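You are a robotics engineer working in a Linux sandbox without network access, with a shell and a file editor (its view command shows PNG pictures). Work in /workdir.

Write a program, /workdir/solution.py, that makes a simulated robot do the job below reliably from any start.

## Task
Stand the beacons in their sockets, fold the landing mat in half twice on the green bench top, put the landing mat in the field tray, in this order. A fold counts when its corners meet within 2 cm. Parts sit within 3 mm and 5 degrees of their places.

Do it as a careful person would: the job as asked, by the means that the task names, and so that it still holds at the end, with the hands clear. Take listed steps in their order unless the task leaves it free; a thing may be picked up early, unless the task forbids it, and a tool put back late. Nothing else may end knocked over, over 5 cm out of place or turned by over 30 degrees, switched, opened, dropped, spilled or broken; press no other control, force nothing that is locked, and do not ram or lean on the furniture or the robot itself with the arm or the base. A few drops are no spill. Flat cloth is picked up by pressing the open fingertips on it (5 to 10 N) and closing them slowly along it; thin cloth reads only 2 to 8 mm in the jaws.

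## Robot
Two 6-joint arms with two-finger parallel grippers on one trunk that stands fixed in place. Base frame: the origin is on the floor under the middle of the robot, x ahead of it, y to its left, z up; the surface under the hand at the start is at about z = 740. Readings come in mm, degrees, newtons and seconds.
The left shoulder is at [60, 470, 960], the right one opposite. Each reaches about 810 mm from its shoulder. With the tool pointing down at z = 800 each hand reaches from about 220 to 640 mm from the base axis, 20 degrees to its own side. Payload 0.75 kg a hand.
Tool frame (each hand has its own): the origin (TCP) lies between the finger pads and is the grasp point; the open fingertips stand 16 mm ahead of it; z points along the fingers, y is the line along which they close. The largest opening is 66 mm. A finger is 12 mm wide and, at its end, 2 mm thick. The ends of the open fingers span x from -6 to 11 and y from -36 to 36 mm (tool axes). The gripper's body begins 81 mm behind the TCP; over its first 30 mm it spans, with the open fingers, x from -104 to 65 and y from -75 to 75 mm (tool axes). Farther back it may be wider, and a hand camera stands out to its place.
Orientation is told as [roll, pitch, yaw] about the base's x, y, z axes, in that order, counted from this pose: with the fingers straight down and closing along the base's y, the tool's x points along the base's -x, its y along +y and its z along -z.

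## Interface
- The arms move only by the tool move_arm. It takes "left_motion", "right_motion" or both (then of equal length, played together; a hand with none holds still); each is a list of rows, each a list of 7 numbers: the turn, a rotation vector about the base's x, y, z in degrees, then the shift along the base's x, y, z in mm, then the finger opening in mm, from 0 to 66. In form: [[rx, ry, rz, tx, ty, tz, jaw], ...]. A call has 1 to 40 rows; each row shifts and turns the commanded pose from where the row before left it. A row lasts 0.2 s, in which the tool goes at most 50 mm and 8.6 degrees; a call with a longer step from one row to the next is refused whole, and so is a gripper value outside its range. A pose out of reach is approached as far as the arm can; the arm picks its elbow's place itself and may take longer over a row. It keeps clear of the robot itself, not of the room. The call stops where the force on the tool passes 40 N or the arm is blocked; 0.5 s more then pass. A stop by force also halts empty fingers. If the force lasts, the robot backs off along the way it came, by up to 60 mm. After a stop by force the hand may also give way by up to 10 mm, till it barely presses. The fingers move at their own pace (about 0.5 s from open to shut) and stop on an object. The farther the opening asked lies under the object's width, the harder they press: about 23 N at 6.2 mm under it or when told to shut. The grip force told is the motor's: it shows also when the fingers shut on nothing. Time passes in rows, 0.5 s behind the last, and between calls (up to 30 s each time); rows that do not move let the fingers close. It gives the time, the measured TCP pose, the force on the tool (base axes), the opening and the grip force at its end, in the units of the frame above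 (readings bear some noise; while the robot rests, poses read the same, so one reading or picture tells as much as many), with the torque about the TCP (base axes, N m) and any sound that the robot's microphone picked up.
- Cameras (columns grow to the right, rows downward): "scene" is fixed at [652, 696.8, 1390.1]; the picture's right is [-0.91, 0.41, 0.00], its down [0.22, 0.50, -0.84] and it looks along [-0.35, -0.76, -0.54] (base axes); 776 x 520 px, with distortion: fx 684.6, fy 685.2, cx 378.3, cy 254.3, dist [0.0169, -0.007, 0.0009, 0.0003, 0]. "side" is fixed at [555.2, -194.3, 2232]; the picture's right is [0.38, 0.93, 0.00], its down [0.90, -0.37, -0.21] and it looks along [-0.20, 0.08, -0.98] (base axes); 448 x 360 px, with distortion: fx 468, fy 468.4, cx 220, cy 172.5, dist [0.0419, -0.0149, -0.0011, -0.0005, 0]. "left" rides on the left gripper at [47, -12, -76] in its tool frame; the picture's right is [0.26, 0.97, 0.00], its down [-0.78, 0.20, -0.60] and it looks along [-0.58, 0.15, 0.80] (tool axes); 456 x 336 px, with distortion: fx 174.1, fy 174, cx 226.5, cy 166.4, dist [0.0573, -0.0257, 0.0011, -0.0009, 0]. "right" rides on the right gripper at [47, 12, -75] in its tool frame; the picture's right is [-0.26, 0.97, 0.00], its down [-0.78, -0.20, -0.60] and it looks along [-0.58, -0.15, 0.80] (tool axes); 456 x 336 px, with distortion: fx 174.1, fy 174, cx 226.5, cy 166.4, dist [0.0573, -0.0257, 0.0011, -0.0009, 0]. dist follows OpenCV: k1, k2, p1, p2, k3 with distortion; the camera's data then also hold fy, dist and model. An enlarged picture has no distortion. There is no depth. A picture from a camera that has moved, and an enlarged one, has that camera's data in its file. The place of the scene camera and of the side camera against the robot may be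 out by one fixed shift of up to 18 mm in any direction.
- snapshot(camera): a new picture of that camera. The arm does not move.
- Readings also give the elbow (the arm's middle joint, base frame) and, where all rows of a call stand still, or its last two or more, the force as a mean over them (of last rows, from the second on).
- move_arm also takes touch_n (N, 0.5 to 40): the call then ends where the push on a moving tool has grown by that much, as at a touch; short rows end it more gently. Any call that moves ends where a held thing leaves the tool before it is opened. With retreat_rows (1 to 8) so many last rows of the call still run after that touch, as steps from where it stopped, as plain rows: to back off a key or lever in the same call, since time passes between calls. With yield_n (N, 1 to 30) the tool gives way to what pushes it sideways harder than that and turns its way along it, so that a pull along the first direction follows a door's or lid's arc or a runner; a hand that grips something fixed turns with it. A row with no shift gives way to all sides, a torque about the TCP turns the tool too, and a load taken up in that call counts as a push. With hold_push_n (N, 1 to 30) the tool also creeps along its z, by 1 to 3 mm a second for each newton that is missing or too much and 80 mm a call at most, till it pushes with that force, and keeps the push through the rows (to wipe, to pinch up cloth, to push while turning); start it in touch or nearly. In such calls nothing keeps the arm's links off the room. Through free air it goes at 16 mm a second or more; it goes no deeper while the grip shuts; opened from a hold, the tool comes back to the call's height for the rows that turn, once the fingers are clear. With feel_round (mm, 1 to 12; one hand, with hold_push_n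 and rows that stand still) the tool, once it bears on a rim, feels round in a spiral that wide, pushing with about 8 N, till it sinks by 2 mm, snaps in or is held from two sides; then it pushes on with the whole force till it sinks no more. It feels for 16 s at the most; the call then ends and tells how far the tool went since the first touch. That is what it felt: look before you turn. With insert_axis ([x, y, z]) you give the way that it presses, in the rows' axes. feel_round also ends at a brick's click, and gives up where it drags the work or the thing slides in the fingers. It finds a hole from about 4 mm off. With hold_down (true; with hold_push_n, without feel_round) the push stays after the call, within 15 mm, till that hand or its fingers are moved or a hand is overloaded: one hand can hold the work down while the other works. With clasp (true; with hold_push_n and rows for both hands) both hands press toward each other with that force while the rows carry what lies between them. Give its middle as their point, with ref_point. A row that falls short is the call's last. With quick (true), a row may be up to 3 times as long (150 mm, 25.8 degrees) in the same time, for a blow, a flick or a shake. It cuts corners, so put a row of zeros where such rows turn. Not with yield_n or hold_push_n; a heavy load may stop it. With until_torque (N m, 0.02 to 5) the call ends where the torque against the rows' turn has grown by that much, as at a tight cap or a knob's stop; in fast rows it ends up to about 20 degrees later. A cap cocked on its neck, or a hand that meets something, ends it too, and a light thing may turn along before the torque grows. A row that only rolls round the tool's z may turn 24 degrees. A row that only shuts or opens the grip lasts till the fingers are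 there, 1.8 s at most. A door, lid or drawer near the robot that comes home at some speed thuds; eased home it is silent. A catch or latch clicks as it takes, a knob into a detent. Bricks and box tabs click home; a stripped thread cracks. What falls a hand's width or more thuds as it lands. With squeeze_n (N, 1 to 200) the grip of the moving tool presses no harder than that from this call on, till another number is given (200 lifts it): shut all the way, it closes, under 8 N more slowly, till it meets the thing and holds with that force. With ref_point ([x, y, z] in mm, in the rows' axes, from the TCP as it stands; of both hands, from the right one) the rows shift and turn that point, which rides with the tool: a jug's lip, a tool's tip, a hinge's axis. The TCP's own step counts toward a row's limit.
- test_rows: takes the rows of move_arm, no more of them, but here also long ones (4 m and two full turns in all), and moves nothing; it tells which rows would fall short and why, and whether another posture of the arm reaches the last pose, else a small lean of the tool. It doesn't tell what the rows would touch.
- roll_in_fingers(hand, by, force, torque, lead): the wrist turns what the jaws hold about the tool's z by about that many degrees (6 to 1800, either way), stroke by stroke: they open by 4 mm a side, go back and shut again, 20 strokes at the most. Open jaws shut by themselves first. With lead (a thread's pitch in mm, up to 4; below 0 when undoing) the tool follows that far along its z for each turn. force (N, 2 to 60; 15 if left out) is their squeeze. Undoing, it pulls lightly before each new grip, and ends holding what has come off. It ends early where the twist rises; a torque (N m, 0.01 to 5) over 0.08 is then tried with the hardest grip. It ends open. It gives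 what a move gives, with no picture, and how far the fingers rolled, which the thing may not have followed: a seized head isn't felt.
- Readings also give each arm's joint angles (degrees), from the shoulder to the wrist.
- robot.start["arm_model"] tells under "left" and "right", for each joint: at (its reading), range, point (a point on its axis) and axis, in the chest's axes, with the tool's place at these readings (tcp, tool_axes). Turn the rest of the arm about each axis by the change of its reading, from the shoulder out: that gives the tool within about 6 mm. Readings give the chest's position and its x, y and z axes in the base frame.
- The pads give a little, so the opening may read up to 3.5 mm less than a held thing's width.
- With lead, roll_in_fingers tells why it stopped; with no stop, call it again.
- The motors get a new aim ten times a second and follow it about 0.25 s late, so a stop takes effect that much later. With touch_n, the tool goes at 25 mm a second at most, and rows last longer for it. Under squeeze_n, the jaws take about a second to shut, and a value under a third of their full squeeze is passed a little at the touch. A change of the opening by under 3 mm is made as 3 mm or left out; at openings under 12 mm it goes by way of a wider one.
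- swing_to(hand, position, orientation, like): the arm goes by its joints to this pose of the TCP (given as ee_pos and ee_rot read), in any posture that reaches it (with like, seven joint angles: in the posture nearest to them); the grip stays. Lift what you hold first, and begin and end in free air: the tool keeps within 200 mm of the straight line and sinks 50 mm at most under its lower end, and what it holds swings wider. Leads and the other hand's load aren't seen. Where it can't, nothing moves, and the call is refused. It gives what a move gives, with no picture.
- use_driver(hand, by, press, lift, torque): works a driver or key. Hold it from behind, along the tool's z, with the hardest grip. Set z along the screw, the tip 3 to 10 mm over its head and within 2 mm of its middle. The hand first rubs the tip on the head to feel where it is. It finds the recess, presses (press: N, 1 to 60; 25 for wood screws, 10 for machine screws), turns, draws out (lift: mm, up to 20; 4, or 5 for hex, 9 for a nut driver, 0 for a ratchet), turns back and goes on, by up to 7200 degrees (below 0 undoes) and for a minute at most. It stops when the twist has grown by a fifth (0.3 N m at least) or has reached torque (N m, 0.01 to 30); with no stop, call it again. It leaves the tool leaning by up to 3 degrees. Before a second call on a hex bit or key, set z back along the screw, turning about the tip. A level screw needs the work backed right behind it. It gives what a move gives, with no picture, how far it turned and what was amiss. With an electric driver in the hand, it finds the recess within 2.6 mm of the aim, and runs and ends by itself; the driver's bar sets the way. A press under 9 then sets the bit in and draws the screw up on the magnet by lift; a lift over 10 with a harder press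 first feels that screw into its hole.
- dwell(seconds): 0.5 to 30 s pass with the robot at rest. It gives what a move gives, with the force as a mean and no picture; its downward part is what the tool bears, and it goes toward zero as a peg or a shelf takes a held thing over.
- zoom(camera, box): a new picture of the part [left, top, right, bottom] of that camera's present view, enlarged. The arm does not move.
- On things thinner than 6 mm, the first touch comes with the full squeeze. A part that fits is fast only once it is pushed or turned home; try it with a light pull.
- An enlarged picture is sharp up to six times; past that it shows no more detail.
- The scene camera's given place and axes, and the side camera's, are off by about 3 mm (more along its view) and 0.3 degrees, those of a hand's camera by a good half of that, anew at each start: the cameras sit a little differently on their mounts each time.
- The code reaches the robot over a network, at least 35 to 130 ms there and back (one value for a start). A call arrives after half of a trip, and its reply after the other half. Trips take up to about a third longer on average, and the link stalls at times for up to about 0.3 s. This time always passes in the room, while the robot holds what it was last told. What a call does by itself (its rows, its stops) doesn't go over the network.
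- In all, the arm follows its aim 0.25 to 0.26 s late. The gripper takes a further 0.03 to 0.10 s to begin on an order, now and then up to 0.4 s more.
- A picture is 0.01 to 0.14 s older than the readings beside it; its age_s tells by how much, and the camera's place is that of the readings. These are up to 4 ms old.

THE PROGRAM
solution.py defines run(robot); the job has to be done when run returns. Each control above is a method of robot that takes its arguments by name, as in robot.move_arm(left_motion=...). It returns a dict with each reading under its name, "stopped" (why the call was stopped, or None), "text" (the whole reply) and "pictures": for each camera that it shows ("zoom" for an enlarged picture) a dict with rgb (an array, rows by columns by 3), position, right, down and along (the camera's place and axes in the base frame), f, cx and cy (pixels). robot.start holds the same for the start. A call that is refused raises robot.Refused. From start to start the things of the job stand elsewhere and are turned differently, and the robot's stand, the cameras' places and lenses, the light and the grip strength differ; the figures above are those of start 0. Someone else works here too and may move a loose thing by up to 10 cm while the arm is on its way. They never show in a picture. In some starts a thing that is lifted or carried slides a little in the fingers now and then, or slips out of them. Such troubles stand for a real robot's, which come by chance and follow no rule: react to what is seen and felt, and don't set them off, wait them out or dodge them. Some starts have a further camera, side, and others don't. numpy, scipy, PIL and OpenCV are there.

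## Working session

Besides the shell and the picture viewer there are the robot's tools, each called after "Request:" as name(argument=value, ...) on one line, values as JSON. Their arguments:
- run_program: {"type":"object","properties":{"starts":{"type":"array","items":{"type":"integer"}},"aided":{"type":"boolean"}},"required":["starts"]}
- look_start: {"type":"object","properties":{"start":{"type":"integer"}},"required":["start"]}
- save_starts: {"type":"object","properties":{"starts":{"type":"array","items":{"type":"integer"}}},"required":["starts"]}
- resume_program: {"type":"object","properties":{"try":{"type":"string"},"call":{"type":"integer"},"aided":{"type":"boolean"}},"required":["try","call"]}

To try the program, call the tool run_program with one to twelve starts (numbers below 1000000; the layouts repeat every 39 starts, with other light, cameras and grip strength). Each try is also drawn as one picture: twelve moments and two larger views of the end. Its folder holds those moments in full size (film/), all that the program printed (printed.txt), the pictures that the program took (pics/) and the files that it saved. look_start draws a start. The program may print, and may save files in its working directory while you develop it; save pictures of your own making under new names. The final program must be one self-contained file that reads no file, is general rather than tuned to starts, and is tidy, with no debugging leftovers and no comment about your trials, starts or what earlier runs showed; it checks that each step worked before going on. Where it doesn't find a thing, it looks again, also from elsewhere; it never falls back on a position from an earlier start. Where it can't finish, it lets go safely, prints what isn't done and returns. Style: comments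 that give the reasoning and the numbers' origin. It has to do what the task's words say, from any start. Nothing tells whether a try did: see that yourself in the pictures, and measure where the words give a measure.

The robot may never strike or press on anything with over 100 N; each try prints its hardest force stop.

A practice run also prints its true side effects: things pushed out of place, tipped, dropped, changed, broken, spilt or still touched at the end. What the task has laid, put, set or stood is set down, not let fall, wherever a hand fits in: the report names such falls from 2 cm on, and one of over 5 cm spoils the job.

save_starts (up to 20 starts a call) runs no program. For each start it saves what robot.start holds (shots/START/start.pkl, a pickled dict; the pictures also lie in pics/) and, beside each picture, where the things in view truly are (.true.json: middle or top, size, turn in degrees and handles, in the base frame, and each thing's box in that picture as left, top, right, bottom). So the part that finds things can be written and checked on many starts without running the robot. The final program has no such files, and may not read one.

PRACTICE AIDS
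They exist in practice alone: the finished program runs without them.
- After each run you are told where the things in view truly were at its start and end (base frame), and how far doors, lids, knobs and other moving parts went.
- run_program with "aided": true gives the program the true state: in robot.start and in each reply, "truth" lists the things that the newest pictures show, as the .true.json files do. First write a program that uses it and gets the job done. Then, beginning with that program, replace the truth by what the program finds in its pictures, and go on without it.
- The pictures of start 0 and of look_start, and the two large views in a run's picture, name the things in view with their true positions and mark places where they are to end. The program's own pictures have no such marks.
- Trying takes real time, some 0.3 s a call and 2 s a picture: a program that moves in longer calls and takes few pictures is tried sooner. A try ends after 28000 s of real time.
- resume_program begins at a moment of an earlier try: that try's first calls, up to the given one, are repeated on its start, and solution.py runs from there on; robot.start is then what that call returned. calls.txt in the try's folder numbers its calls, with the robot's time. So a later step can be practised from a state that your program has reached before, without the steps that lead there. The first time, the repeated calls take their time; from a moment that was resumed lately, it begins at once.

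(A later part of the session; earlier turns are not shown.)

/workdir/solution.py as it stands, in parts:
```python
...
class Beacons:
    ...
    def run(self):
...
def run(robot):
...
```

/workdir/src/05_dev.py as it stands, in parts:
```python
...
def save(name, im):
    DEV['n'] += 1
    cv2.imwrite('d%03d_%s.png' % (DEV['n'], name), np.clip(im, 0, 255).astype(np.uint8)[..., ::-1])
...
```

Request:
run_program(starts=[390,392,394,395,399,402,405,408,413,414,423,427])

```text
start 390: the program ran to its end; ended at 386 s after 310 calls; force stops 0; side effects: none; picture: runs/053_start390/film.png
truly, at the start (base frame, mm): landing beacon middle [463.0, -194.0, 769.0], turned 178.0 degrees; landing beacon middle [345.0, -174.0, 769.0], turned -137.0 degrees; landing beacon middle [533.0, -145.0, 769.0], turned -57.0 degrees; landing mat middle [437.0, 200.0, 746.0], its own corners [[235.0, 317.0, 740.0], [302.0, -12.0, 751.0], [563.0, 222.0, 741.0], [589.0, 385.0, 740.0]], 82% lying open; green bench top top [548.0, -120.0, 740.0], turned -90.0 degrees; field tray top [426.0, -445.0, 744.0], turned -90.0 degrees; field tray middle [399.0, -445.0, 754.0], turned -90.0 degrees
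truly, at the end (base frame, mm): landing beacon middle [275.0, -448.0, 773.0], turned 176.0 degrees; landing beacon middle [272.0, -521.0, 773.0], turned -139.0 degrees; landing beacon middle [277.0, -376.0, 773.0], turned -61.0 degrees; landing mat middle [433.0, -459.0, 750.0], its own corners [[372.0, -405.0, 751.0], [385.0, -401.0, 758.0], [395.0, -398.0, 759.0], [393.0, -418.0, 744.0]], 14% lying open; green bench top top [548.0, -120.0, 740.0], turned -90.0 degrees; field tray top [428.0, -454.0, 744.0], turned -92.0 degrees; field tray middle [401.0, -453.0, 754.0], turned -92.0 degrees
The beacons stand in their sockets, and the mat lies folded twice in the tray.
Its top layer hides the others, so how closely all four corners meet is not measured.

start 392: the program ran to its end; ended at 320 s after 288 calls; force stops 0; side effects: none; picture: runs/053_start392/film.png
truly, at the start (base frame, mm): landing beacon middle [331.0, -243.0, 769.0], turned 90.0 degrees; landing beacon middle [415.0, -256.0, 769.0], turned 14.0 degrees; landing beacon middle [470.0, -159.0, 769.0], turned 15.0 degrees; landing mat middle [445.0, 72.0, 746.0], its own corners [[263.0, 219.0, 740.0], [279.0, -117.0, 753.0], [573.0, 75.0, 741.0], [623.0, 231.0, 740.0]], 80% lying open; green bench top top [548.0, -120.0, 740.0], turned -90.0 degrees; field tray top [426.0, -445.0, 744.0], turned -90.0 degrees; field tray middle [399.0, -445.0, 754.0], turned -90.0 degrees
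truly, at the end (base frame, mm): landing beacon middle [274.0, -518.0, 773.0], turned 90.0 degrees; landing beacon middle [274.0, -445.0, 773.0], turned 16.0 degrees; landing beacon middle [274.0, -374.0, 773.0], turned 15.0 degrees; landing mat middle [415.0, -446.0, 751.0], its own corners [[357.0, -382.0, 754.0], [363.0, -368.0, 744.0], [356.0, -400.0, 760.0], [359.0, -396.0, 745.0]], 16% lying open; green bench top top [548.0, -120.0, 740.0], turned -90.0 degrees; field tray top [426.0, -445.0, 744.0], turned -90.0 degrees; field tray middle [399.0, -445.0, 754.0], turned -90.0 degrees
The beacons stand in their sockets, and the mat lies folded twice in the tray.
Its top layer hides the others, so how closely all four corners meet is not measured.

start 394: the program ran to its end; ended at 348 s after 302 calls; force stops 0; side effects: none; picture: runs/053_start394/film.png
truly, at the start (base frame, mm): landing beacon middle [278.0, -213.0, 769.0], turned -107.0 degrees; landing beacon middle [379.0, -223.0, 769.0], turned 135.0 degrees; landing beacon middle [469.0, -201.0, 769.0], turned -175.0 degrees; landing mat middle [437.0, 97.0, 746.0], its own corners [[242.0, 228.0, 740.0], [289.0, -107.0, 751.0], [562.0, 111.0, 741.0], [599.0, 272.0, 740.0]], 82% lying open; green bench top top [548.0, -170.0, 740.0], turned -90.0 degrees; field tray top [426.0, -495.0, 744.0], turned -90.0 degrees; field tray middle [399.0, -495.0, 754.0], turned -90.0 degrees
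truly, at the end (base frame, mm): landing beacon middle [274.0, -568.0, 773.0], turned -107.0 degrees; landing beacon middle [274.0, -496.0, 773.0], turned 135.0 degrees; landing beacon middle [274.0, -424.0, 773.0], turned -175.0 degrees; landing mat middle [412.0, -517.0, 750.0], its own corners [[340.0, -515.0, 755.0], [363.0, -440.0, 748.0], [374.0, -466.0, 767.0], [372.0, -489.0, 745.0]], 14% lying open; green bench top top [548.0, -170.0, 740.0], turned -90.0 degrees; field tray top [427.0, -496.0, 744.0], turned -90.0 degrees; field tray middle [400.0, -496.0, 754.0], turned -90.0 degrees
Trying again: the pinch missed the lower layer
The beacons stand in their sockets, and the mat lies folded twice in the tray.
Its top layer hides the others, so how closely all four corners meet is not measured.

start 395: the program ran to its end; ended at 364 s after 310 calls; force stops 0; side effects: none; picture: runs/053_start395/film.png
truly, at the start (base frame, mm): landing beacon middle [367.0, -181.0, 769.0], turned -42.0 degrees; landing beacon middle [456.0, -305.0, 769.0], turned -67.0 degrees; landing beacon middle [582.0, -232.0, 769.0], turned 104.0 degrees; landing mat middle [465.0, 95.0, 746.0], its own corners [[283.0, 242.0, 740.0], [300.0, -95.0, 753.0], [592.0, 98.0, 741.0], [642.0, 254.0, 740.0]], 82% lying open; green bench top top [548.0, -170.0, 740.0], turned -90.0 degrees; field tray top [426.0, -495.0, 744.0], turned -90.0 degrees; field tray middle [399.0, -495.0, 754.0], turned -90.0 degrees
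truly, at the end (base frame, mm): landing beacon middle [277.0, -498.0, 773.0], turned -43.0 degrees; landing beacon middle [278.0, -570.0, 773.0], turned -67.0 degrees; landing beacon middle [276.0, -426.0, 773.0], turned 105.0 degrees; landing mat middle [414.0, -530.0, 751.0], its own corners [[351.0, -500.0, 744.0], [352.0, -525.0, 767.0], [349.0, -519.0, 755.0], [379.0, -497.0, 746.0]], 12% lying open; green bench top top [548.0, -170.0, 740.0], turned -90.0 degrees; field tray top [430.0, -496.0, 744.0], turned -90.0 degrees; field tray middle [403.0, -497.0, 754.0], turned -90.0 degrees
Trying again: the pinch missed the lower layer
The beacons stand in their sockets, and the mat lies folded twice in the tray.
Its top layer hides the others, so how closely all four corners meet is not measured.

start 399: the program ran to its end; ended at 426 s after 340 calls; force stops 1, the hardest at 197 N; side effects: none; picture: runs/053_start399/film.png
truly, at the start (base frame, mm): landing beacon middle [294.0, -92.0, 769.0], turned 140.0 degrees; landing beacon middle [513.0, -254.0, 769.0], turned 99.0 degrees; landing beacon middle [426.0, -226.0, 769.0], turned -106.0 degrees; landing mat middle [489.0, 154.0, 746.0], its own corners [[269.0, 239.0, 740.0], [394.0, -79.0, 752.0], [609.0, 198.0, 741.0], [607.0, 362.0, 740.0]], 82% lying open; green bench top top [548.0, -120.0, 740.0], turned -90.0 degrees; field tray top [426.0, -445.0, 744.0], turned -90.0 degrees; field tray middle [399.0, -445.0, 754.0], turned -90.0 degrees
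truly, at the end (base frame, mm): landing beacon middle [275.0, -372.0, 773.0], turned 139.0 degrees; landing beacon middle [275.0, -444.0, 773.0], turned 100.0 degrees; landing beacon middle [274.0, -515.0, 773.0], turned -106.0 degrees; landing mat middle [417.0, -453.0, 752.0], its own corners [[386.0, -381.0, 746.0], [352.0, -396.0, 744.0], [536.0, -448.0, 762.0], [504.0, -453.0, 760.0]], 15% lying open; green bench top top [548.0, -120.0, 740.0], turned -90.0 degrees; field tray top [427.0, -444.0, 744.0], turned -90.0 degrees; field tray middle [400.0, -444.0, 754.0], turned -90.0 degrees
Trying again: the mat slipped out of the fingers
The beacons stand in their sockets, and the mat lies folded twice in the tray.
Its top layer hides the others, so how closely all four corners meet is not measured.

start 402: the program ran to its end; ended at 336 s after 300 calls; force stops 0; side effects: none; picture: runs/053_start402/film.png
truly, at the start (base frame, mm): landing beacon middle [507.0, -319.0, 769.0], turned 130.0 degrees; landing beacon middle [622.0, -275.0, 769.0], turned -75.0 degrees; landing beacon middle [505.0, -183.0, 769.0], turned 117.0 degrees; landing mat middle [377.0, 101.0, 746.0], its own corners [[201.0, 255.0, 740.0], [204.0, -82.0, 752.0], [505.0, 99.0, 741.0], [561.0, 255.0, 740.0]], 80% lying open; green bench top top [548.0, -170.0, 740.0], turned -90.0 degrees; field tray top [426.0, -495.0, 744.0], turned -90.0 degrees; field tray middle [399.0, -495.0, 754.0], turned -90.0 degrees
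truly, at the end (base frame, mm): landing beacon middle [273.0, -568.0, 773.0], turned 132.0 degrees; landing beacon middle [273.0, -422.0, 773.0], turned -88.0 degrees; landing beacon middle [274.0, -495.0, 773.0], turned 118.0 degrees; landing mat middle [409.0, -506.0, 750.0], its own corners [[357.0, -457.0, 749.0], [360.0, -475.0, 755.0], [355.0, -475.0, 774.0], [362.0, -457.0, 749.0]], 13% lying open; green bench top top [548.0, -170.0, 740.0], turned -90.0 degrees; field tray top [426.0, -495.0, 744.0], turned -90.0 degrees; field tray middle [399.0, -495.0, 754.0], turned -90.0 degrees
The beacons stand in their sockets, and the mat lies folded twice in the tray.
Its top layer hides the others, so how closely all four corners meet is not measured.

start 405: the program ran to its end; ended at 491 s after 406 calls; force stops 0; side effects: none; picture: runs/053_start405/film.png
truly, at the start (base frame, mm): landing beacon middle [416.0, -225.0, 769.0], turned -131.0 degrees; landing beacon middle [383.0, -130.0, 769.0], turned 118.0 degrees; landing beacon middle [615.0, -176.0, 769.0], turned 117.0 degrees; landing mat middle [453.0, 97.0, 746.0], its own corners [[272.0, 247.0, 740.0], [286.0, -91.0, 752.0], [580.0, 99.0, 741.0], [632.0, 255.0, 740.0]], 82% lying open; green bench top top [548.0, -120.0, 740.0], turned -90.0 degrees; field tray top [426.0, -445.0, 744.0], turned -90.0 degrees; field tray middle [399.0, -445.0, 754.0], turned -90.0 degrees
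truly, at the end (base frame, mm): landing beacon middle [273.0, -515.0, 773.0], turned -165.0 degrees; landing beacon middle [273.0, -443.0, 773.0], turned 118.0 degrees; landing beacon middle [273.0, -371.0, 773.0], turned 106.0 degrees; landing mat middle [428.0, -479.0, 751.0], its own corners [[383.0, -459.0, 750.0], [404.0, -441.0, 750.0], [394.0, -451.0, 753.0], [390.0, -444.0, 744.0]], 11% lying open; green bench top top [548.0, -120.0, 740.0], turned -90.0 degrees; field tray top [426.0, -444.0, 744.0], turned -90.0 degrees; field tray middle [399.0, -444.0, 754.0], turned -90.0 degrees
Trying again: the beacon is not in the fingers
Trying again: the pinch missed the lower layer
The beacons stand in their sockets, and the mat lies folded twice in the tray.
Its top layer hides the others, so how closely all four corners meet is not measured.

start 408: the program ran to its end; ended at 460 s after 397 calls; force stops 3, the hardest at 109 N; side effects: none; picture: runs/053_start408/film.png
truly, at the start (base frame, mm): landing beacon middle [400.0, -185.0, 769.0], turned 49.0 degrees; landing beacon middle [471.0, -207.0, 769.0], turned -140.0 degrees; landing beacon middle [638.0, -199.0, 769.0], turned 74.0 degrees; landing mat middle [429.0, 180.0, 746.0], its own corners [[315.0, 384.0, 740.0], [204.0, 67.0, 753.0], [548.0, 135.0, 741.0], [653.0, 262.0, 740.0]], 81% lying open; green bench top top [548.0, -120.0, 740.0], turned -90.0 degrees; field tray top [426.0, -445.0, 744.0], turned -90.0 degrees; field tray middle [399.0, -445.0, 754.0], turned -90.0 degrees
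truly, at the end (base frame, mm): landing beacon middle [280.0, -518.0, 773.0], turned 45.0 degrees; landing beacon middle [280.0, -446.0, 773.0], turned -136.0 degrees; landing beacon middle [281.0, -374.0, 773.0], turned 53.0 degrees; landing mat middle [436.0, -470.0, 750.0], its own corners [[397.0, -428.0, 744.0], [387.0, -413.0, 748.0], [428.0, -451.0, 752.0], [394.0, -440.0, 744.0]], 12% lying open; green bench top top [548.0, -120.0, 740.0], turned -90.0 degrees; field tray top [434.0, -447.0, 744.0], turned -90.0 degrees; field tray middle [407.0, -447.0, 754.0], turned -90.0 degrees
Trying again: the beacon is no longer where it stood
Trying again: the beacon is not in the fingers
The beacons stand in their sockets, and the mat lies folded twice in the tray.
Its top layer hides the others, so how closely all four corners meet is not measured.

start 413: the program ran to its end; ended at 373 s after 311 calls; force stops 0; side effects: none; picture: runs/053_start413/film.png
truly, at the start (base frame, mm): landing beacon middle [296.0, -259.0, 769.0], turned -76.0 degrees; landing beacon middle [518.0, -220.0, 769.0], turned -179.0 degrees; landing beacon middle [343.0, -118.0, 769.0], turned -164.0 degrees; landing mat middle [433.0, 146.0, 746.0], its own corners [[212.0, 223.0, 740.0], [341.0, -88.0, 752.0], [551.0, 192.0, 741.0], [547.0, 355.0, 740.0]], 82% lying open; green bench top top [548.0, -120.0, 740.0], turned -90.0 degrees; field tray top [426.0, -445.0, 744.0], turned -90.0 degrees; field tray middle [399.0, -445.0, 754.0], turned -90.0 degrees
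truly, at the end (base frame, mm): landing beacon middle [274.0, -519.0, 773.0], turned -75.0 degrees; landing beacon middle [274.0, -447.0, 773.0], turned -179.0 degrees; landing beacon middle [274.0, -375.0, 773.0], turned -165.0 degrees; landing mat middle [435.0, -447.0, 751.0], its own corners [[406.0, -390.0, 745.0], [453.0, -336.0, 746.0], [416.0, -420.0, 758.0], [382.0, -410.0, 744.0]], 16% lying open; green bench top top [548.0, -120.0, 740.0], turned -90.0 degrees; field tray top [427.0, -446.0, 744.0], turned -90.0 degrees; field tray middle [400.0, -446.0, 754.0], turned -90.0 degrees
The beacons stand in their sockets, and the mat lies folded twice in the tray.
Its top layer hides the others, so how closely all four corners meet is not measured.

start 414: the program ran to its end; ended at 503 s after 418 calls; force stops 1, the hardest at 55 N; side effects: none; picture: runs/053_start414/film.png
truly, at the start (base frame, mm): landing beacon middle [364.0, -251.0, 769.0], turned 166.0 degrees; landing beacon middle [421.0, -139.0, 769.0], turned 14.0 degrees; landing beacon middle [504.0, -220.0, 769.0], turned 31.0 degrees; landing mat middle [472.0, 88.0, 746.0], its own corners [[341.0, 282.0, 740.0], [258.0, -44.0, 752.0], [594.0, 55.0, 741.0], [688.0, 189.0, 740.0]], 81% lying open; green bench top top [548.0, -120.0, 740.0], turned -90.0 degrees; field tray top [426.0, -445.0, 744.0], turned -90.0 degrees; field tray middle [399.0, -445.0, 754.0], turned -90.0 degrees
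truly, at the end (base frame, mm): landing beacon middle [272.0, -523.0, 773.0], turned 167.0 degrees; landing beacon middle [270.0, -379.0, 773.0], turned 15.0 degrees; landing beacon middle [272.0, -451.0, 773.0], turned 77.0 degrees; landing mat middle [418.0, -469.0, 750.0], its own corners [[363.0, -414.0, 744.0], [341.0, -420.0, 761.0], [364.0, -430.0, 769.0], [366.0, -422.0, 745.0]], 15% lying open; green bench top top [548.0, -120.0, 740.0], turned -90.0 degrees; field tray top [424.0, -448.0, 744.0], turned -89.0 degrees; field tray middle [397.0, -448.0, 754.0], turned -89.0 degrees
Trying again: the beacon is not in the fingers
Trying again: the beacon is not in the fingers
Trying again: the beacon is not in the fingers
Trying again: the beacon is not in the fingers
The beacons stand in their sockets, and the mat lies folded twice in the tray.
Its top layer hides the others, so how closely all four corners meet is not measured.

start 423: the program ran to its end; ended at 285 s after 348 calls; force stops 0; side effects: none; picture: runs/053_start423/film.png
truly, at the start (base frame, mm): landing beacon middle [564.0, -150.0, 769.0], turned -107.0 degrees; landing beacon middle [364.0, -136.0, 769.0], turned 24.0 degrees; landing beacon middle [494.0, -253.0, 769.0], turned 145.0 degrees; landing mat middle [409.0, 142.0, 746.0], its own corners [[268.0, 329.0, 740.0], [203.0, -2.0, 751.0], [533.0, 114.0, 741.0], [620.0, 254.0, 740.0]], 81% lying open; green bench top top [548.0, -120.0, 740.0], turned -90.0 degrees; field tray top [426.0, -445.0, 744.0], turned -90.0 degrees; field tray middle [399.0, -445.0, 754.0], turned -90.0 degrees
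truly, at the end (base frame, mm): landing beacon middle [564.0, -150.0, 769.0], turned -107.0 degrees; landing beacon middle [364.0, -136.0, 769.0], turned 24.0 degrees; landing beacon middle [458.0, -507.0, 762.0], turned -92.0 degrees; landing mat middle [409.0, 142.0, 746.0], its own corners [[268.0, 329.0, 740.0], [203.0, -2.0, 751.0], [533.0, 114.0, 741.0], [620.0, 254.0, 740.0]], 81% lying open; green bench top top [548.0, -120.0, 740.0], turned -90.0 degrees; field tray top [426.0, -445.0, 744.0], turned -90.0 degrees; field tray middle [399.0, -445.0, 754.0], turned -90.0 degrees
Trying again: the beacon is not in the fingers
Trying again: the beacon is not in the fingers
Trying again: the beacon is not in the fingers
Trying again: the beacon is not in the fingers
Trying again: the beacon is not in the fingers
Trying again: the beacon is not in the fingers
Trying again: the beacon is not in the fingers
Trying again: the beacon is not in the fingers
Trying again: the beacon is not in the fingers
Trying again: the beacon is not in the fingers
Trying again: the beacon is not in the fingers
Trying again: the beacon is not in the fingers
Stopped, because the beacons would not go into their sockets
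Not done: standing the beacons; the first fold; the second fold; putting the mat in the tray; seeing that the beacons still stand

start 427: the program ran to its end; ended at 198 s after 181 calls; force stops 0; side effects: none; picture: runs/053_start427/film.png
truly, at the start (base frame, mm): landing beacon middle [425.0, -264.0, 769.0], turned 23.0 degrees; landing beacon middle [458.0, -138.0, 769.0], turned 172.0 degrees; landing beacon middle [432.0, -76.0, 769.0], turned 136.0 degrees; landing mat middle [449.0, 124.0, 746.0], its own corners [[350.0, 337.0, 740.0], [217.0, 27.0, 752.0], [565.0, 72.0, 741.0], [679.0, 190.0, 740.0]], 82% lying open; green bench top top [548.0, -120.0, 740.0], turned -90.0 degrees; field tray top [426.0, -445.0, 744.0], turned -90.0 degrees; field tray middle [399.0, -445.0, 754.0], turned -90.0 degrees
truly, at the end (base frame, mm): landing beacon middle [276.0, -515.0, 773.0], turned 19.0 degrees; landing beacon middle [277.0, -442.0, 773.0], turned -159.0 degrees; landing beacon middle [277.0, -370.0, 773.0], turned 136.0 degrees; landing mat middle [446.0, -109.0, 755.0], its own corners [[440.0, -121.0, 740.0], [251.0, -155.0, 758.0], [553.0, -144.0, 756.0], [561.0, 35.0, 740.0]], 37% lying open; green bench top top [548.0, -120.0, 740.0], turned -90.0 degrees; field tray top [429.0, -444.0, 744.0], turned -90.0 degrees; field tray middle [402.0, -443.0, 754.0], turned -90.0 degrees
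Trying again: the mat slipped out of the fingers
Trying again: the mat's near corners lie too close together
Stopped, because the mat's near corners lie too close together
Not done: the first fold; the second fold; putting the mat in the tray; seeing that the beacons still stand
```

```bash
cd /workdir; cmp solution.py dev/final_053.py && echo same; ls runs | tail -14; for s in 399 408; do echo == $s; ls runs/053_start$s; cat runs/053_start$s/printed.txt | tail -30; grep -n -i -E "stop|force" runs/053_start$s/calls.txt | head -20; done
```

```text
same
052_start347
052_start348
053_start390
053_start392
053_start394
053_start395
053_start399
053_start402
053_start405
053_start408
053_start413
053_start414
053_start423
053_start427
== 399
calls.txt
film
film.png
pics
printed.txt
solution.py
Trying again: the mat slipped out of the fingers
The beacons stand in their sockets, and the mat lies folded twice in the tray.
Its top layer hides the others, so how closely all four corners meet is not measured.
== 408
calls.txt
film
film.png
pics
printed.txt
solution.py
Trying again: the beacon is no longer where it stood
Trying again: the beacon is not in the fingers
The beacons stand in their sockets, and the mat lies folded twice in the tray.
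Its top layer hides the others, so how closely all four corners meet is not measured.
```

View /workdir/runs/053_start399/film.png

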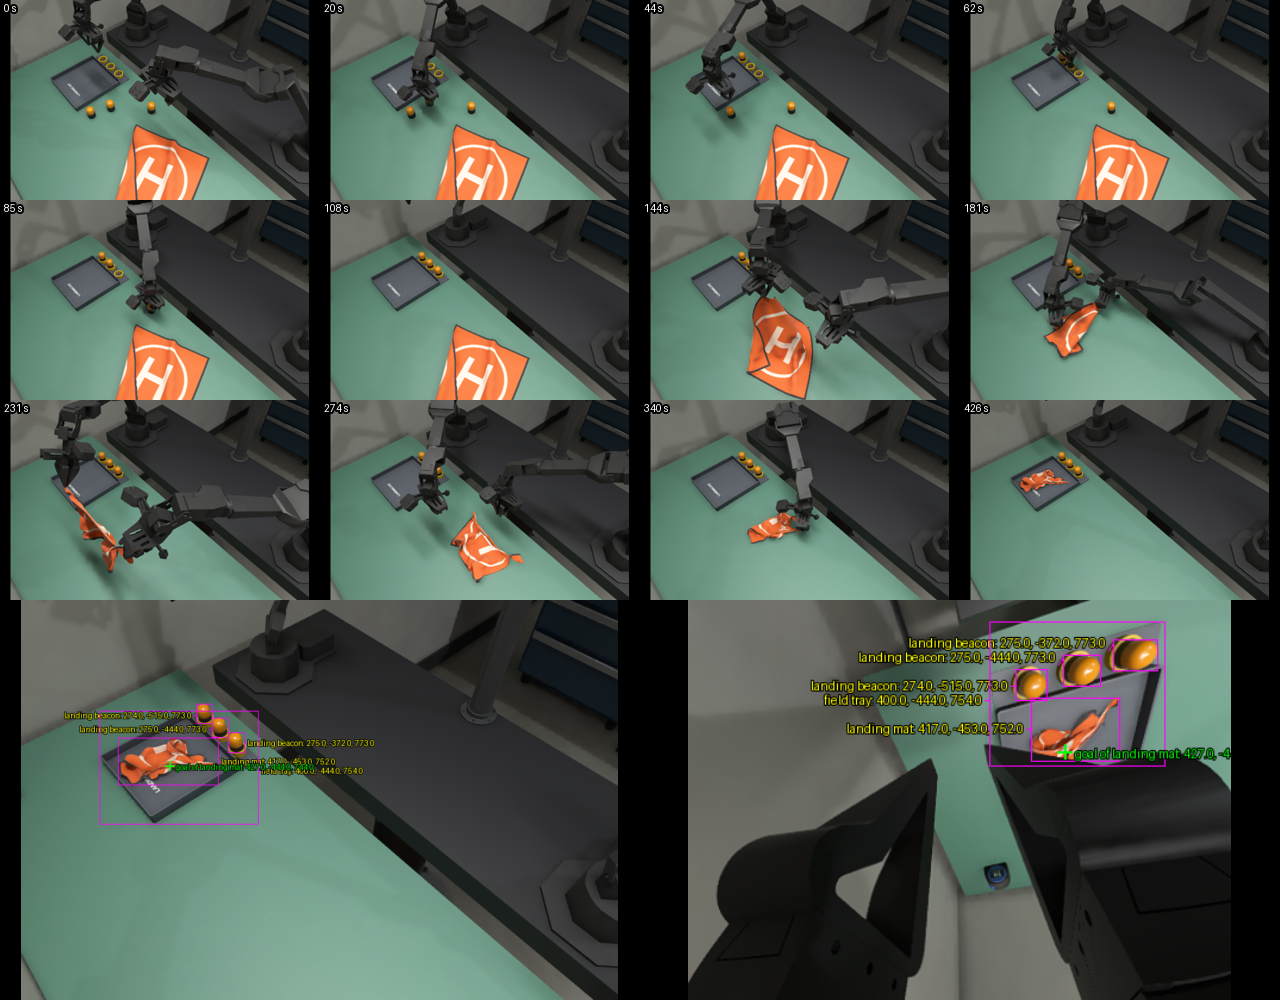

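```bash
cd /workdir; wc -l solution.py; grep -n "^def \|^class \|    def " solution.py | tail -90; sed -n '/^def run/,$p' solution.py; head -5 runs/053_start399/calls.txt; wc -l runs/053_start399/calls.txt runs/053_start408/calls.txt; cat build.py
```

```text
1780 solution.py
858:class Room:
861:    def __init__(self, rig):
868:    def marks(self):
871:    def forget_mat(self):
875:    def survey(self):
886:    def views_of(self, low, high, marks):
895:    def look_at_tray(self):
907:    def look_at_beacons(self):
917:    def free_spot(self, near):
925:    def look_at_mat(self, low=(150, -250), high=(800, 600)):
944:def distance_to_leg(point, a, b):
949:def beside_stand(pose):
954:class Beacons:
957:    def __init__(self, rig, room):
966:    def free_sockets(self):
970:    def loose(self):
974:    def run(self):
997:    def grasp_for(self, foot):
999:        def cost(heading, lean):
1008:    def take(self, foot):
1046:    def shut_on(self, foot):
1052:    def pick_up(self, point, axis):
1083:    def holding(self):
1087:    def check_hold(self):
1096:    def held_foot(self):
1100:    def holding_at(self, foot):
1105:    def carry(self, *places):
1117:    def look_at_load(self):
1131:    def seat(self):
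1164:    def sink_to(self, aim):
1180:    def press_down(self, rows, **options):
1183:    def set_aside(self):
1190:    def let_go(self):
1207:class Hold(NamedTuple):
1222:    def edge(self):
1226:    def bite(self):
1231:    def axis(self):
1235:    def pose(self, height=0.0, more_tilt=0.0):
1241:    def closing_rows(self):
1248:    def within_reach(self, side):
1254:def corner_near(view, guess, outward, radius, whole=True):
1267:def edge_near(view, hold):
1280:class Pincher:
1283:    def __init__(self, rig, room):
1286:    def pinch(self, holds, level=True):
1293:    def close(self, holds, push):
1299:    def take(self, holds, level=True):
1316:    def come_down(self, holds):
1335:    def press(self, sides, push=PUSH):
1342:    def level(self, holds):
1380:def arc(half, *angles):
1386:class Folding:
1390:    def __init__(self, rig, room):
1396:    def look(self, low=(150, -300), high=(800, 600)):
1404:    def move(self, poses, **options):
1409:    def check(self, sides):
1413:    def put_down(self):
1428:    def keep_at(self, step):
1441:    def near_holds(mat):
1447:    def slide(self, side, point, by):
1463:    def draw_clear(self, mat, holds, lack):
1470:    def take_near_edge(self):
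1483:    def abreast(span, y, x, height):
1488:    def carry(self, span, y, points, step):
1491:    def spread(self, span):
1509:    def fold_once(self):
1521:        def over(back, height):
1529:        def aim(points, radius):
1554:    def end_holds(pair, crease, lengthwise):
1558:        def leaning(left, right, turned):
1563:        def margin(holds):
1575:    def left_behind(self, hold):
1584:    def take_end(self, holds):
1593:    def fold_again(self):
1606:        def both(point, height, leans=CARRY_LEANS):
1621:        def over(back, height):
1639:    def line_up(self, packet):
1667:    def stow(self):
1700:class Job:
1703:    def __init__(self, robot):
1708:    def stand_beacons(self):
1712:    def expect(self, least, most):
1719:    def line_up(self, packet):
1725:    def fold_once(self):
1729:    def fold_again(self):
1734:    def in_tray(self, mat):
1741:    def stow(self):
1750:    def finish(self):
1755:    def give_up(self):
1765:def run(robot):
def run(robot):
    job = Job(robot)
    steps = [("standing the beacons", job.stand_beacons), ("the first fold", job.fold_once),
             ("the second fold", job.fold_again), ("putting the mat in the tray", job.stow),
             ("seeing that the beacons still stand", job.finish)]
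    for number, (_, step) in enumerate(steps):
        try:
            step()
        except Exception as trouble:      # whatever went wrong, nothing may stay in the fingers
            print("Stopped, because", trouble)
            print("Not done:", "; ".join(name for name, _ in steps[number:]))
            with contextlib.suppress(Trouble, robot.Refused):
                job.give_up()
            return
    print("The beacons stand in their sockets, and the mat lies folded twice in the tray.")
    print("Its top layer hides the others, so how closely all four corners meet is not measured.")
1 3.6 s move_arm
2 3.8 s snapshot
3 3.9 s snapshot
4 4.2 s zoom
5 4.9 s zoom
  340 runs/053_start399/calls.txt
  397 runs/053_start408/calls.txt
  737 total
#!/usr/bin/env python3
"""build.py [final] [extra files]: joins src/ into solution.py"""
import sys, glob, re
final = 'final' in sys.argv
extra = [a for a in sys.argv[1:] if a.endswith('.py')]
out = ''
for f in sorted(glob.glob('/workdir/src/*.py')):
    if final and '_dev' in f: continue
    out += open(f).read()
for f in extra: out += '\n\n' + open(f).read()
if final: out = ''.join(l for l in out.splitlines(True) if '#DEV' not in l)
dest = '/workdir/dev/lib.py' if 'lib' in sys.argv else '/workdir/solution.py'
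open(dest, 'w').write(out); compile(out, dest, 'exec'); print(dest, len(out.splitlines()), 'lines')
```

View /workdir/runs/053_start408/film.png

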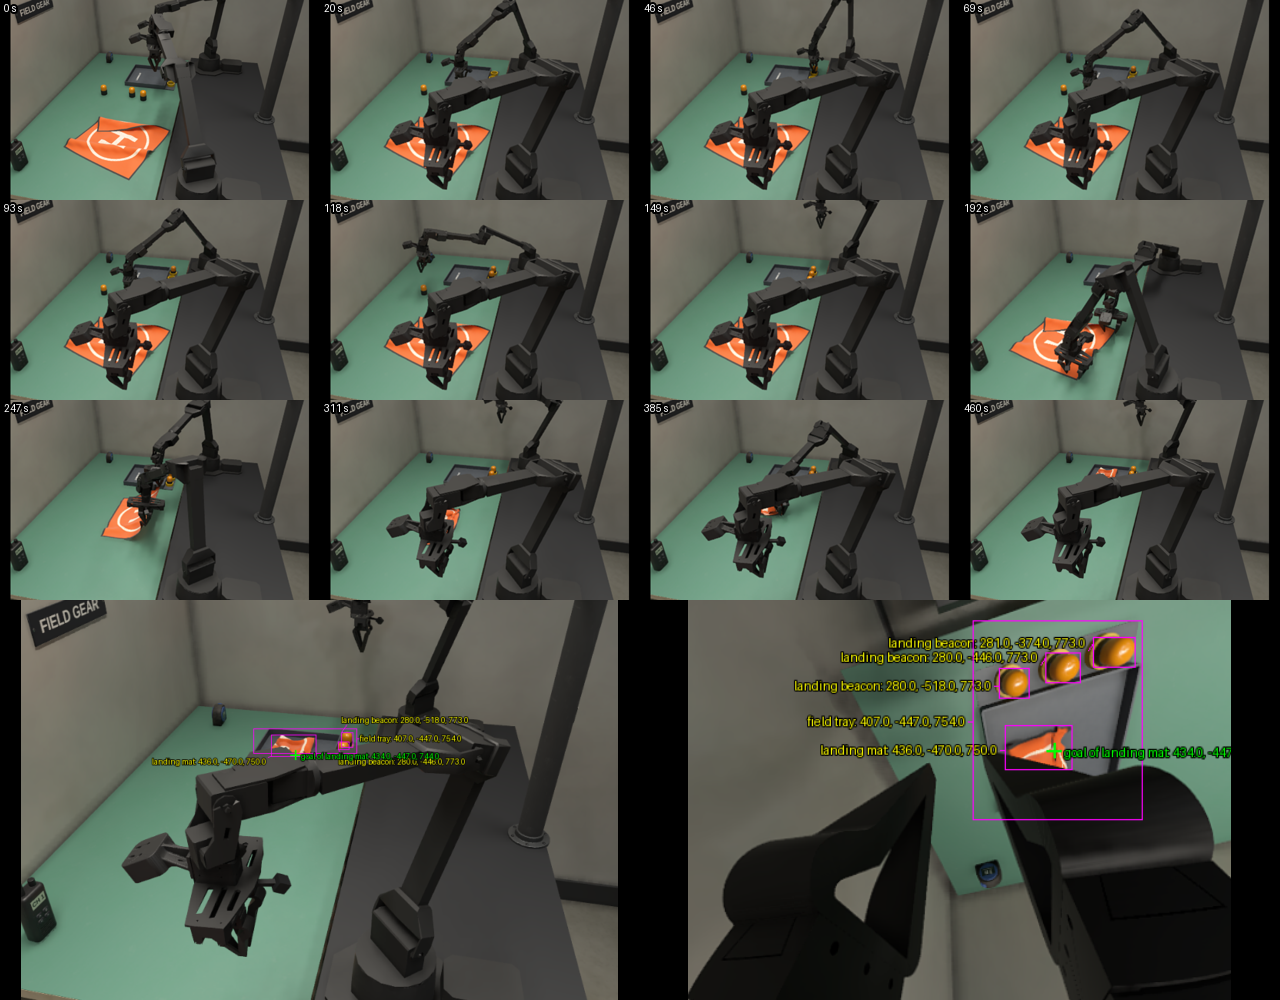

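```bash
cd /workdir; sed -n '1409,1440p;1700,1764p' solution.py; grep -n "folded twice" -r src; for d in runs/053_start*; do echo $d $(ls -l --time-style=+%T $d/solution.py $d/film.png $d/calls.txt | awk '{print $6}') first pic $(ls -ltr --time-style=+%T $d/pics | sed -n 2p | awk '{print $6}'); done; ls -l --time-style=+%T dev/final_053.py; ls runs | sed 's/_start.*//' | uniq -c | tail -12
```

```text
    def check(self, sides):
        if any(self.rig.opening(side) < CLOTH for side in sides):
            raise Trouble("the mat slipped out of the fingers")

    def put_down(self):
        """Lay down whatever still hangs in the fingers. Drawn toward the robot on its way down, it
        comes to lie stretched out behind the hand."""
        rig, tray = self.rig, self.room.tray
        holding = [side for side in SIDES if CLOTH < rig.opening(side) < 10]
        paths = {}
        for side in holding:
            x, y, z = rig.tips(side)
            ends = [(300 + z - BENCH, y, z), (300, y, BENCH + 15)] if z > BENCH + 170 else [(x, y, z), (x, y, BENCH + 15)]
            paths[side] = [reaching(side, np.array(end) + 20 * UP * tray.covers(end, 10), rig.pose(side).R) for end in ends]
        if paths:
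            rig.follow(paths, step=25.0)
        rig.set_jaws(dict.fromkeys(SIDES, 22))
        rig.rise(SIDES, 90, 20.0)

    def keep_at(self, step):
        """A pinch may come up empty, and the mat may slip: lay it down and start the step anew."""
        for _ in range(2):
            try:
                return step()
            except Trouble as trouble:
                print("Trying again:", trouble)
                self.put_down()
        return step()

    # ---- spreading

    @staticmethod
class Job:
    """The steps in their order, each followed by a look at whether it worked."""

    def __init__(self, robot):
        self.rig = Rig(robot)
        self.room = Room(self.rig)
        self.beacons, self.folding = Beacons(self.rig, self.room), Folding(self.rig, self.room)

    def stand_beacons(self):
        self.room.survey()
        self.beacons.run()

    def expect(self, least, most):
        """The mat, if the share of its full size that it covers is as expected."""
        mat = self.folding.look()
        if not least < mat.area / MAT**2 < most:
            raise Trouble("the mat covers %.2f of its full size" % (mat.area / MAT**2))
        return mat

    def line_up(self, packet):
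        """A last touch; where the hand cannot get at the corners, they stay as they are."""
        with contextlib.suppress(Trouble):
            self.folding.line_up(packet)
        self.rig.park()

    def fold_once(self):
        self.folding.keep_at(self.folding.fold_once)
        self.expect(0.3, 0.6)      # a half, less the pleats

    def fold_again(self):
        self.folding.keep_at(self.folding.fold_again)
        packet = self.expect(0.1, 0.33)      # a quarter, likewise
        self.line_up(packet)

    def in_tray(self, mat):
        """Seen at a slant, raised cloth seems to lie a little farther out, so 3 % of it may."""
        self.room.look_at_tray()
        tray = self.room.tray
        cloth = np.argwhere(mat.mask & mat.plan.masks[ORANGE])[:, ::-1] + mat.plan.low - tray.middle
        return (np.abs(cloth @ np.array([tray.ahead, left_of(tray.ahead)]).T) < TRAY_INSIDE / 2).all(1).mean() > 0.97

    def stow(self):
        for _ in range(2):
            self.folding.keep_at(self.folding.stow)
            packet = self.folding.look((200, -750), (650, 220))
            if self.in_tray(packet):
                self.line_up(packet)
                return
        raise Trouble("the mat does not lie inside the tray")

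    def finish(self):
        """See that the beacons still stand, set right any that don't, and take the hands away."""
        self.beacons.run()
        self.rig.park()

    def give_up(self):
        """Set down whatever is held, and take the hands away."""
        if self.beacons.holding():
            self.beacons.set_aside()
            self.beacons.let_go()
        elif self.room.tray:      # nothing is taken up before the tray is found
            self.folding.put_down()
        self.rig.park()


src/70_main.py:92:    print("The beacons stand in their sockets, and the mat lies folded twice in the tray.")
runs/053_start390 00:00:00 00:00:00 16:57:18 first pic 00:00:00
runs/053_start392 00:00:00 00:00:00 16:57:19 first pic 00:00:00
runs/053_start394 00:00:00 00:00:00 16:57:17 first pic 00:00:00
runs/053_start395 00:00:00 00:00:00 16:56:44 first pic 00:00:00
runs/053_start399 00:00:00 00:00:00 16:56:48 first pic 00:00:00
runs/053_start402 00:00:00 00:00:00 16:56:46 first pic 00:00:00
runs/053_start405 00:00:00 00:00:00 16:56:48 first pic 00:00:00
runs/053_start408 00:00:00 00:00:00 16:56:47 first pic 00:00:00
runs/053_start413 00:00:00 00:00:00 16:57:20 first pic 00:00:00
runs/053_start414 00:00:00 00:00:00 16:56:48 first pic 00:00:00
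runs/053_start423 00:00:00 00:00:00 16:57:20 first pic 00:00:00
runs/053_start427 00:00:00 00:00:00 16:57:21 first pic 00:00:00
-rw-r--r-- 1 agent agent 89531 16:55:24 dev/final_053.py
     12 041
     12 042
     12 043
     12 044
     12 045
      3 047
      1 048
      1 049
     12 050
     12 051
     12 052
     12 053
```

```bash
cd /workdir; python3 - <<'E'
import re
p='src/70_main.py'
s=open(p).read()
old='''    print("The beacons stand in their sockets, and the mat lies folded twice in the tray.")
    print("Its top layer hides the others, so how closely all four corners meet is not measured.")
'''
new='''    # The top layer hides the others, and a crumpled mat can cover as little as a folded one.
    print("The beacons stand in their sockets, and the mat lies in the tray.")
    print("Not confirmed: that both folds held, with their corners within 2 cm.")
'''
assert old in s
open(p,'w').write(s.replace(old,new))
E
./build.py final; diff solution.py dev/final_053.py; for d in runs/04[5789]* runs/050*; do echo $d $(stat -c '%y %z' $d | cut -c12-19,48-55 ) $(stat -c '%y' $d/solution.py | cut -c12-19) $(wc -l < $d/calls.txt); done | awk 'NR==1||NR>=12' | head -9
```

```text
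/workdir/solution.py 1781 lines
1779,1781c1779,1780
<     # The top layer hides the others, and a crumpled mat can cover as little as a folded one.
<     print("The beacons stand in their sockets, and the mat lies in the tray.")
<     print("Not confirmed: that both folds held, with their corners within 2 cm.")
---
>     print("The beacons stand in their sockets, and the mat lies folded twice in the tray.")
>     print("Its top layer hides the others, so how closely all four corners meet is not measured.")
runs/045_start195 14:16:0514:16:05 13:57:42 273
runs/045_start233 14:12:5614:12:56 13:57:19 321
runs/047_start199 14:32:4314:32:43 14:32:19 6
runs/047_start23 14:32:3114:32:31 14:32:21 1
runs/047_start35 14:32:2814:32:28 14:32:18 1
runs/048_start199 14:33:3814:33:38 14:33:24 5
runs/049_start199 14:35:3514:35:35 14:35:24 1
runs/050_start195 14:56:2314:56:23 14:39:08 265
runs/050_start197 15:11:5615:11:56 14:39:06 412
```

```bash
cd /workdir; python3 - <<'E'
import importlib.util, glob
from unittest import mock
from PIL import Image, ImageDraw
spec=importlib.util.spec_from_file_location('s','solution.py'); s=importlib.util.module_from_spec(spec); spec.loader.exec_module(s)
with mock.patch.object(s,'Job'): s.run(mock.Mock())
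ds=sorted(glob.glob('runs/053_start*'))
W,H=480,300
m=Image.new('RGB',(W*4,H*3))
for i,d in enumerate(ds):
    im=Image.open(d+'/film.png').convert('RGB'); w,h=im.size
    c=im.crop((0,int(h*0.6),w//2,h)).resize((W,H)); ImageDraw.Draw(c).text((5,5),d[-3:],fill='white')
    m.paste(c,(i%4*W,i//4*H))
m.save('dev/ends_053.png')
E
for d in runs/053_start*; do echo "== ${d: -3}"; sort $d/printed.txt | uniq -c | grep -v -E "top layer|folded twice"; done
```

```text
The beacons stand in their sockets, and the mat lies in the tray.
Not confirmed: that both folds held, with their corners within 2 cm.
== 390
== 392
== 394
      1 Trying again: the pinch missed the lower layer
== 395
      1 Trying again: the pinch missed the lower layer
== 399
      1 Trying again: the mat slipped out of the fingers
== 402
== 405
      1 Trying again: the beacon is not in the fingers
      1 Trying again: the pinch missed the lower layer
== 408
      1 Trying again: the beacon is no longer where it stood
      1 Trying again: the beacon is not in the fingers
== 413
== 414
      4 Trying again: the beacon is not in the fingers
== 423
      1 Not done: standing the beacons; the first fold; the second fold; putting the mat in the tray; seeing that the beacons still stand
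      1 Stopped, because the beacons would not go into their sockets
     12 Trying again: the beacon is not in the fingers
== 427
      1 Not done: the first fold; the second fold; putting the mat in the tray; seeing that the beacons still stand
      1 Stopped, because the mat's near corners lie too close together
      1 Trying again: the mat slipped out of the fingers
      1 Trying again: the mat's near corners lie too close together
```

View /workdir/dev/ends_053.png

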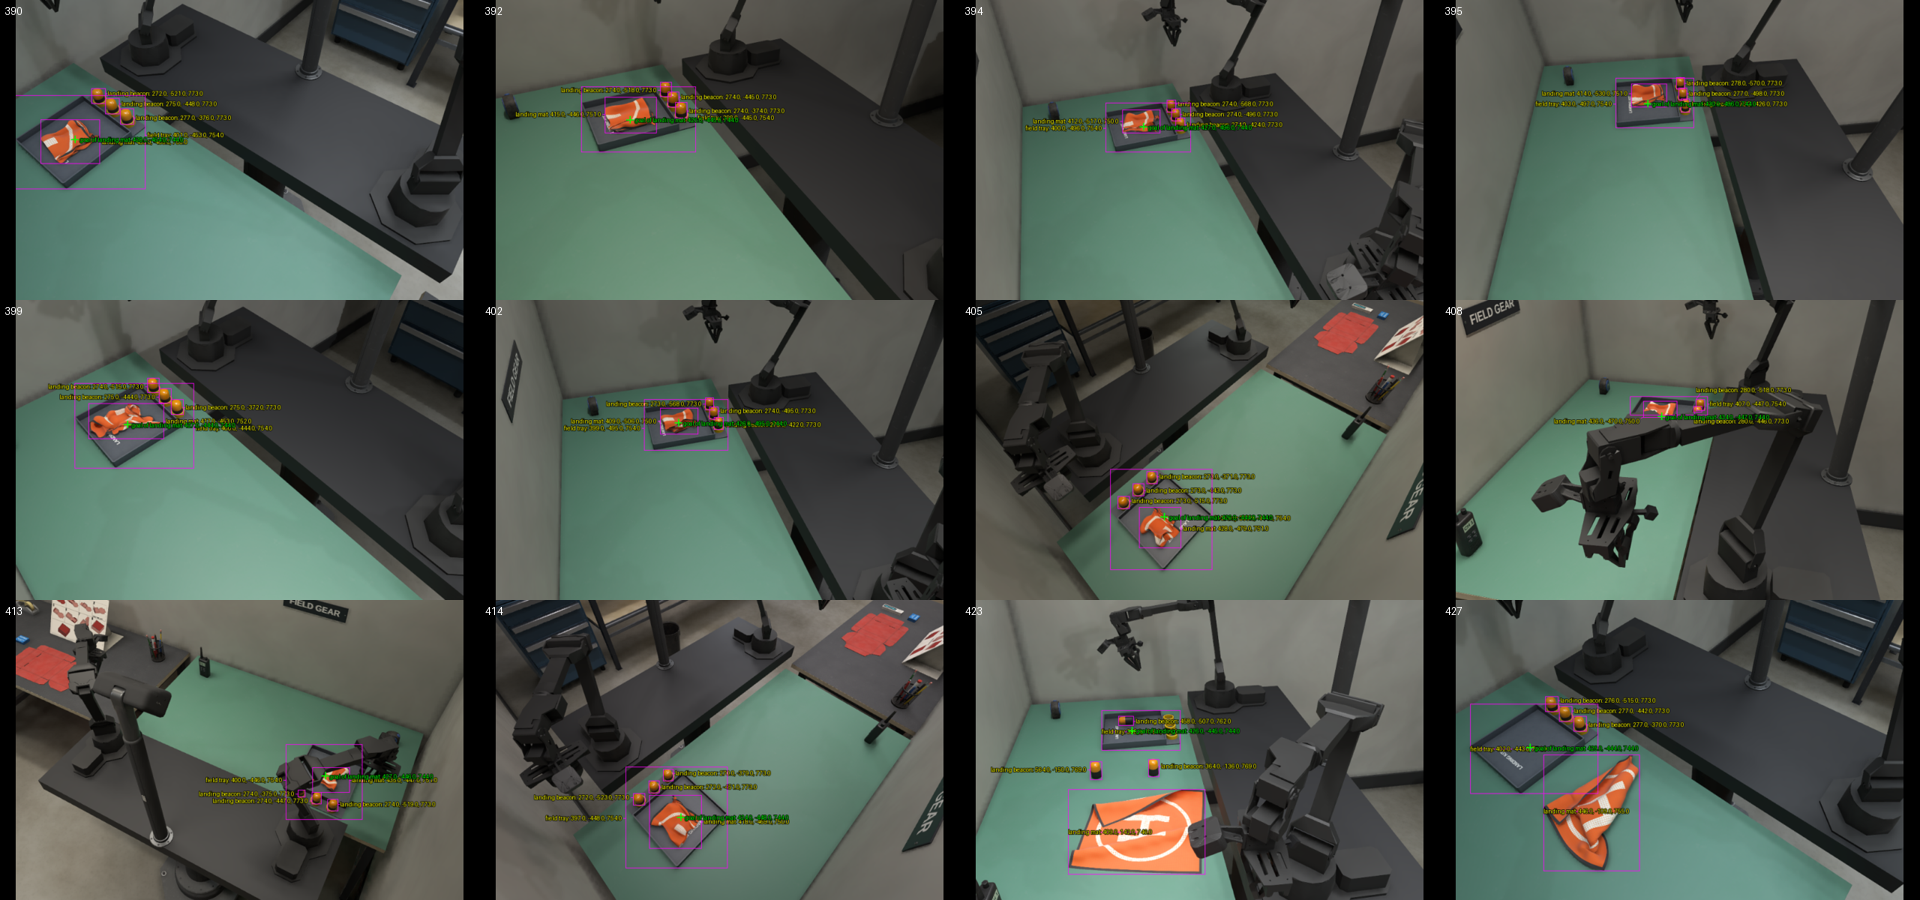

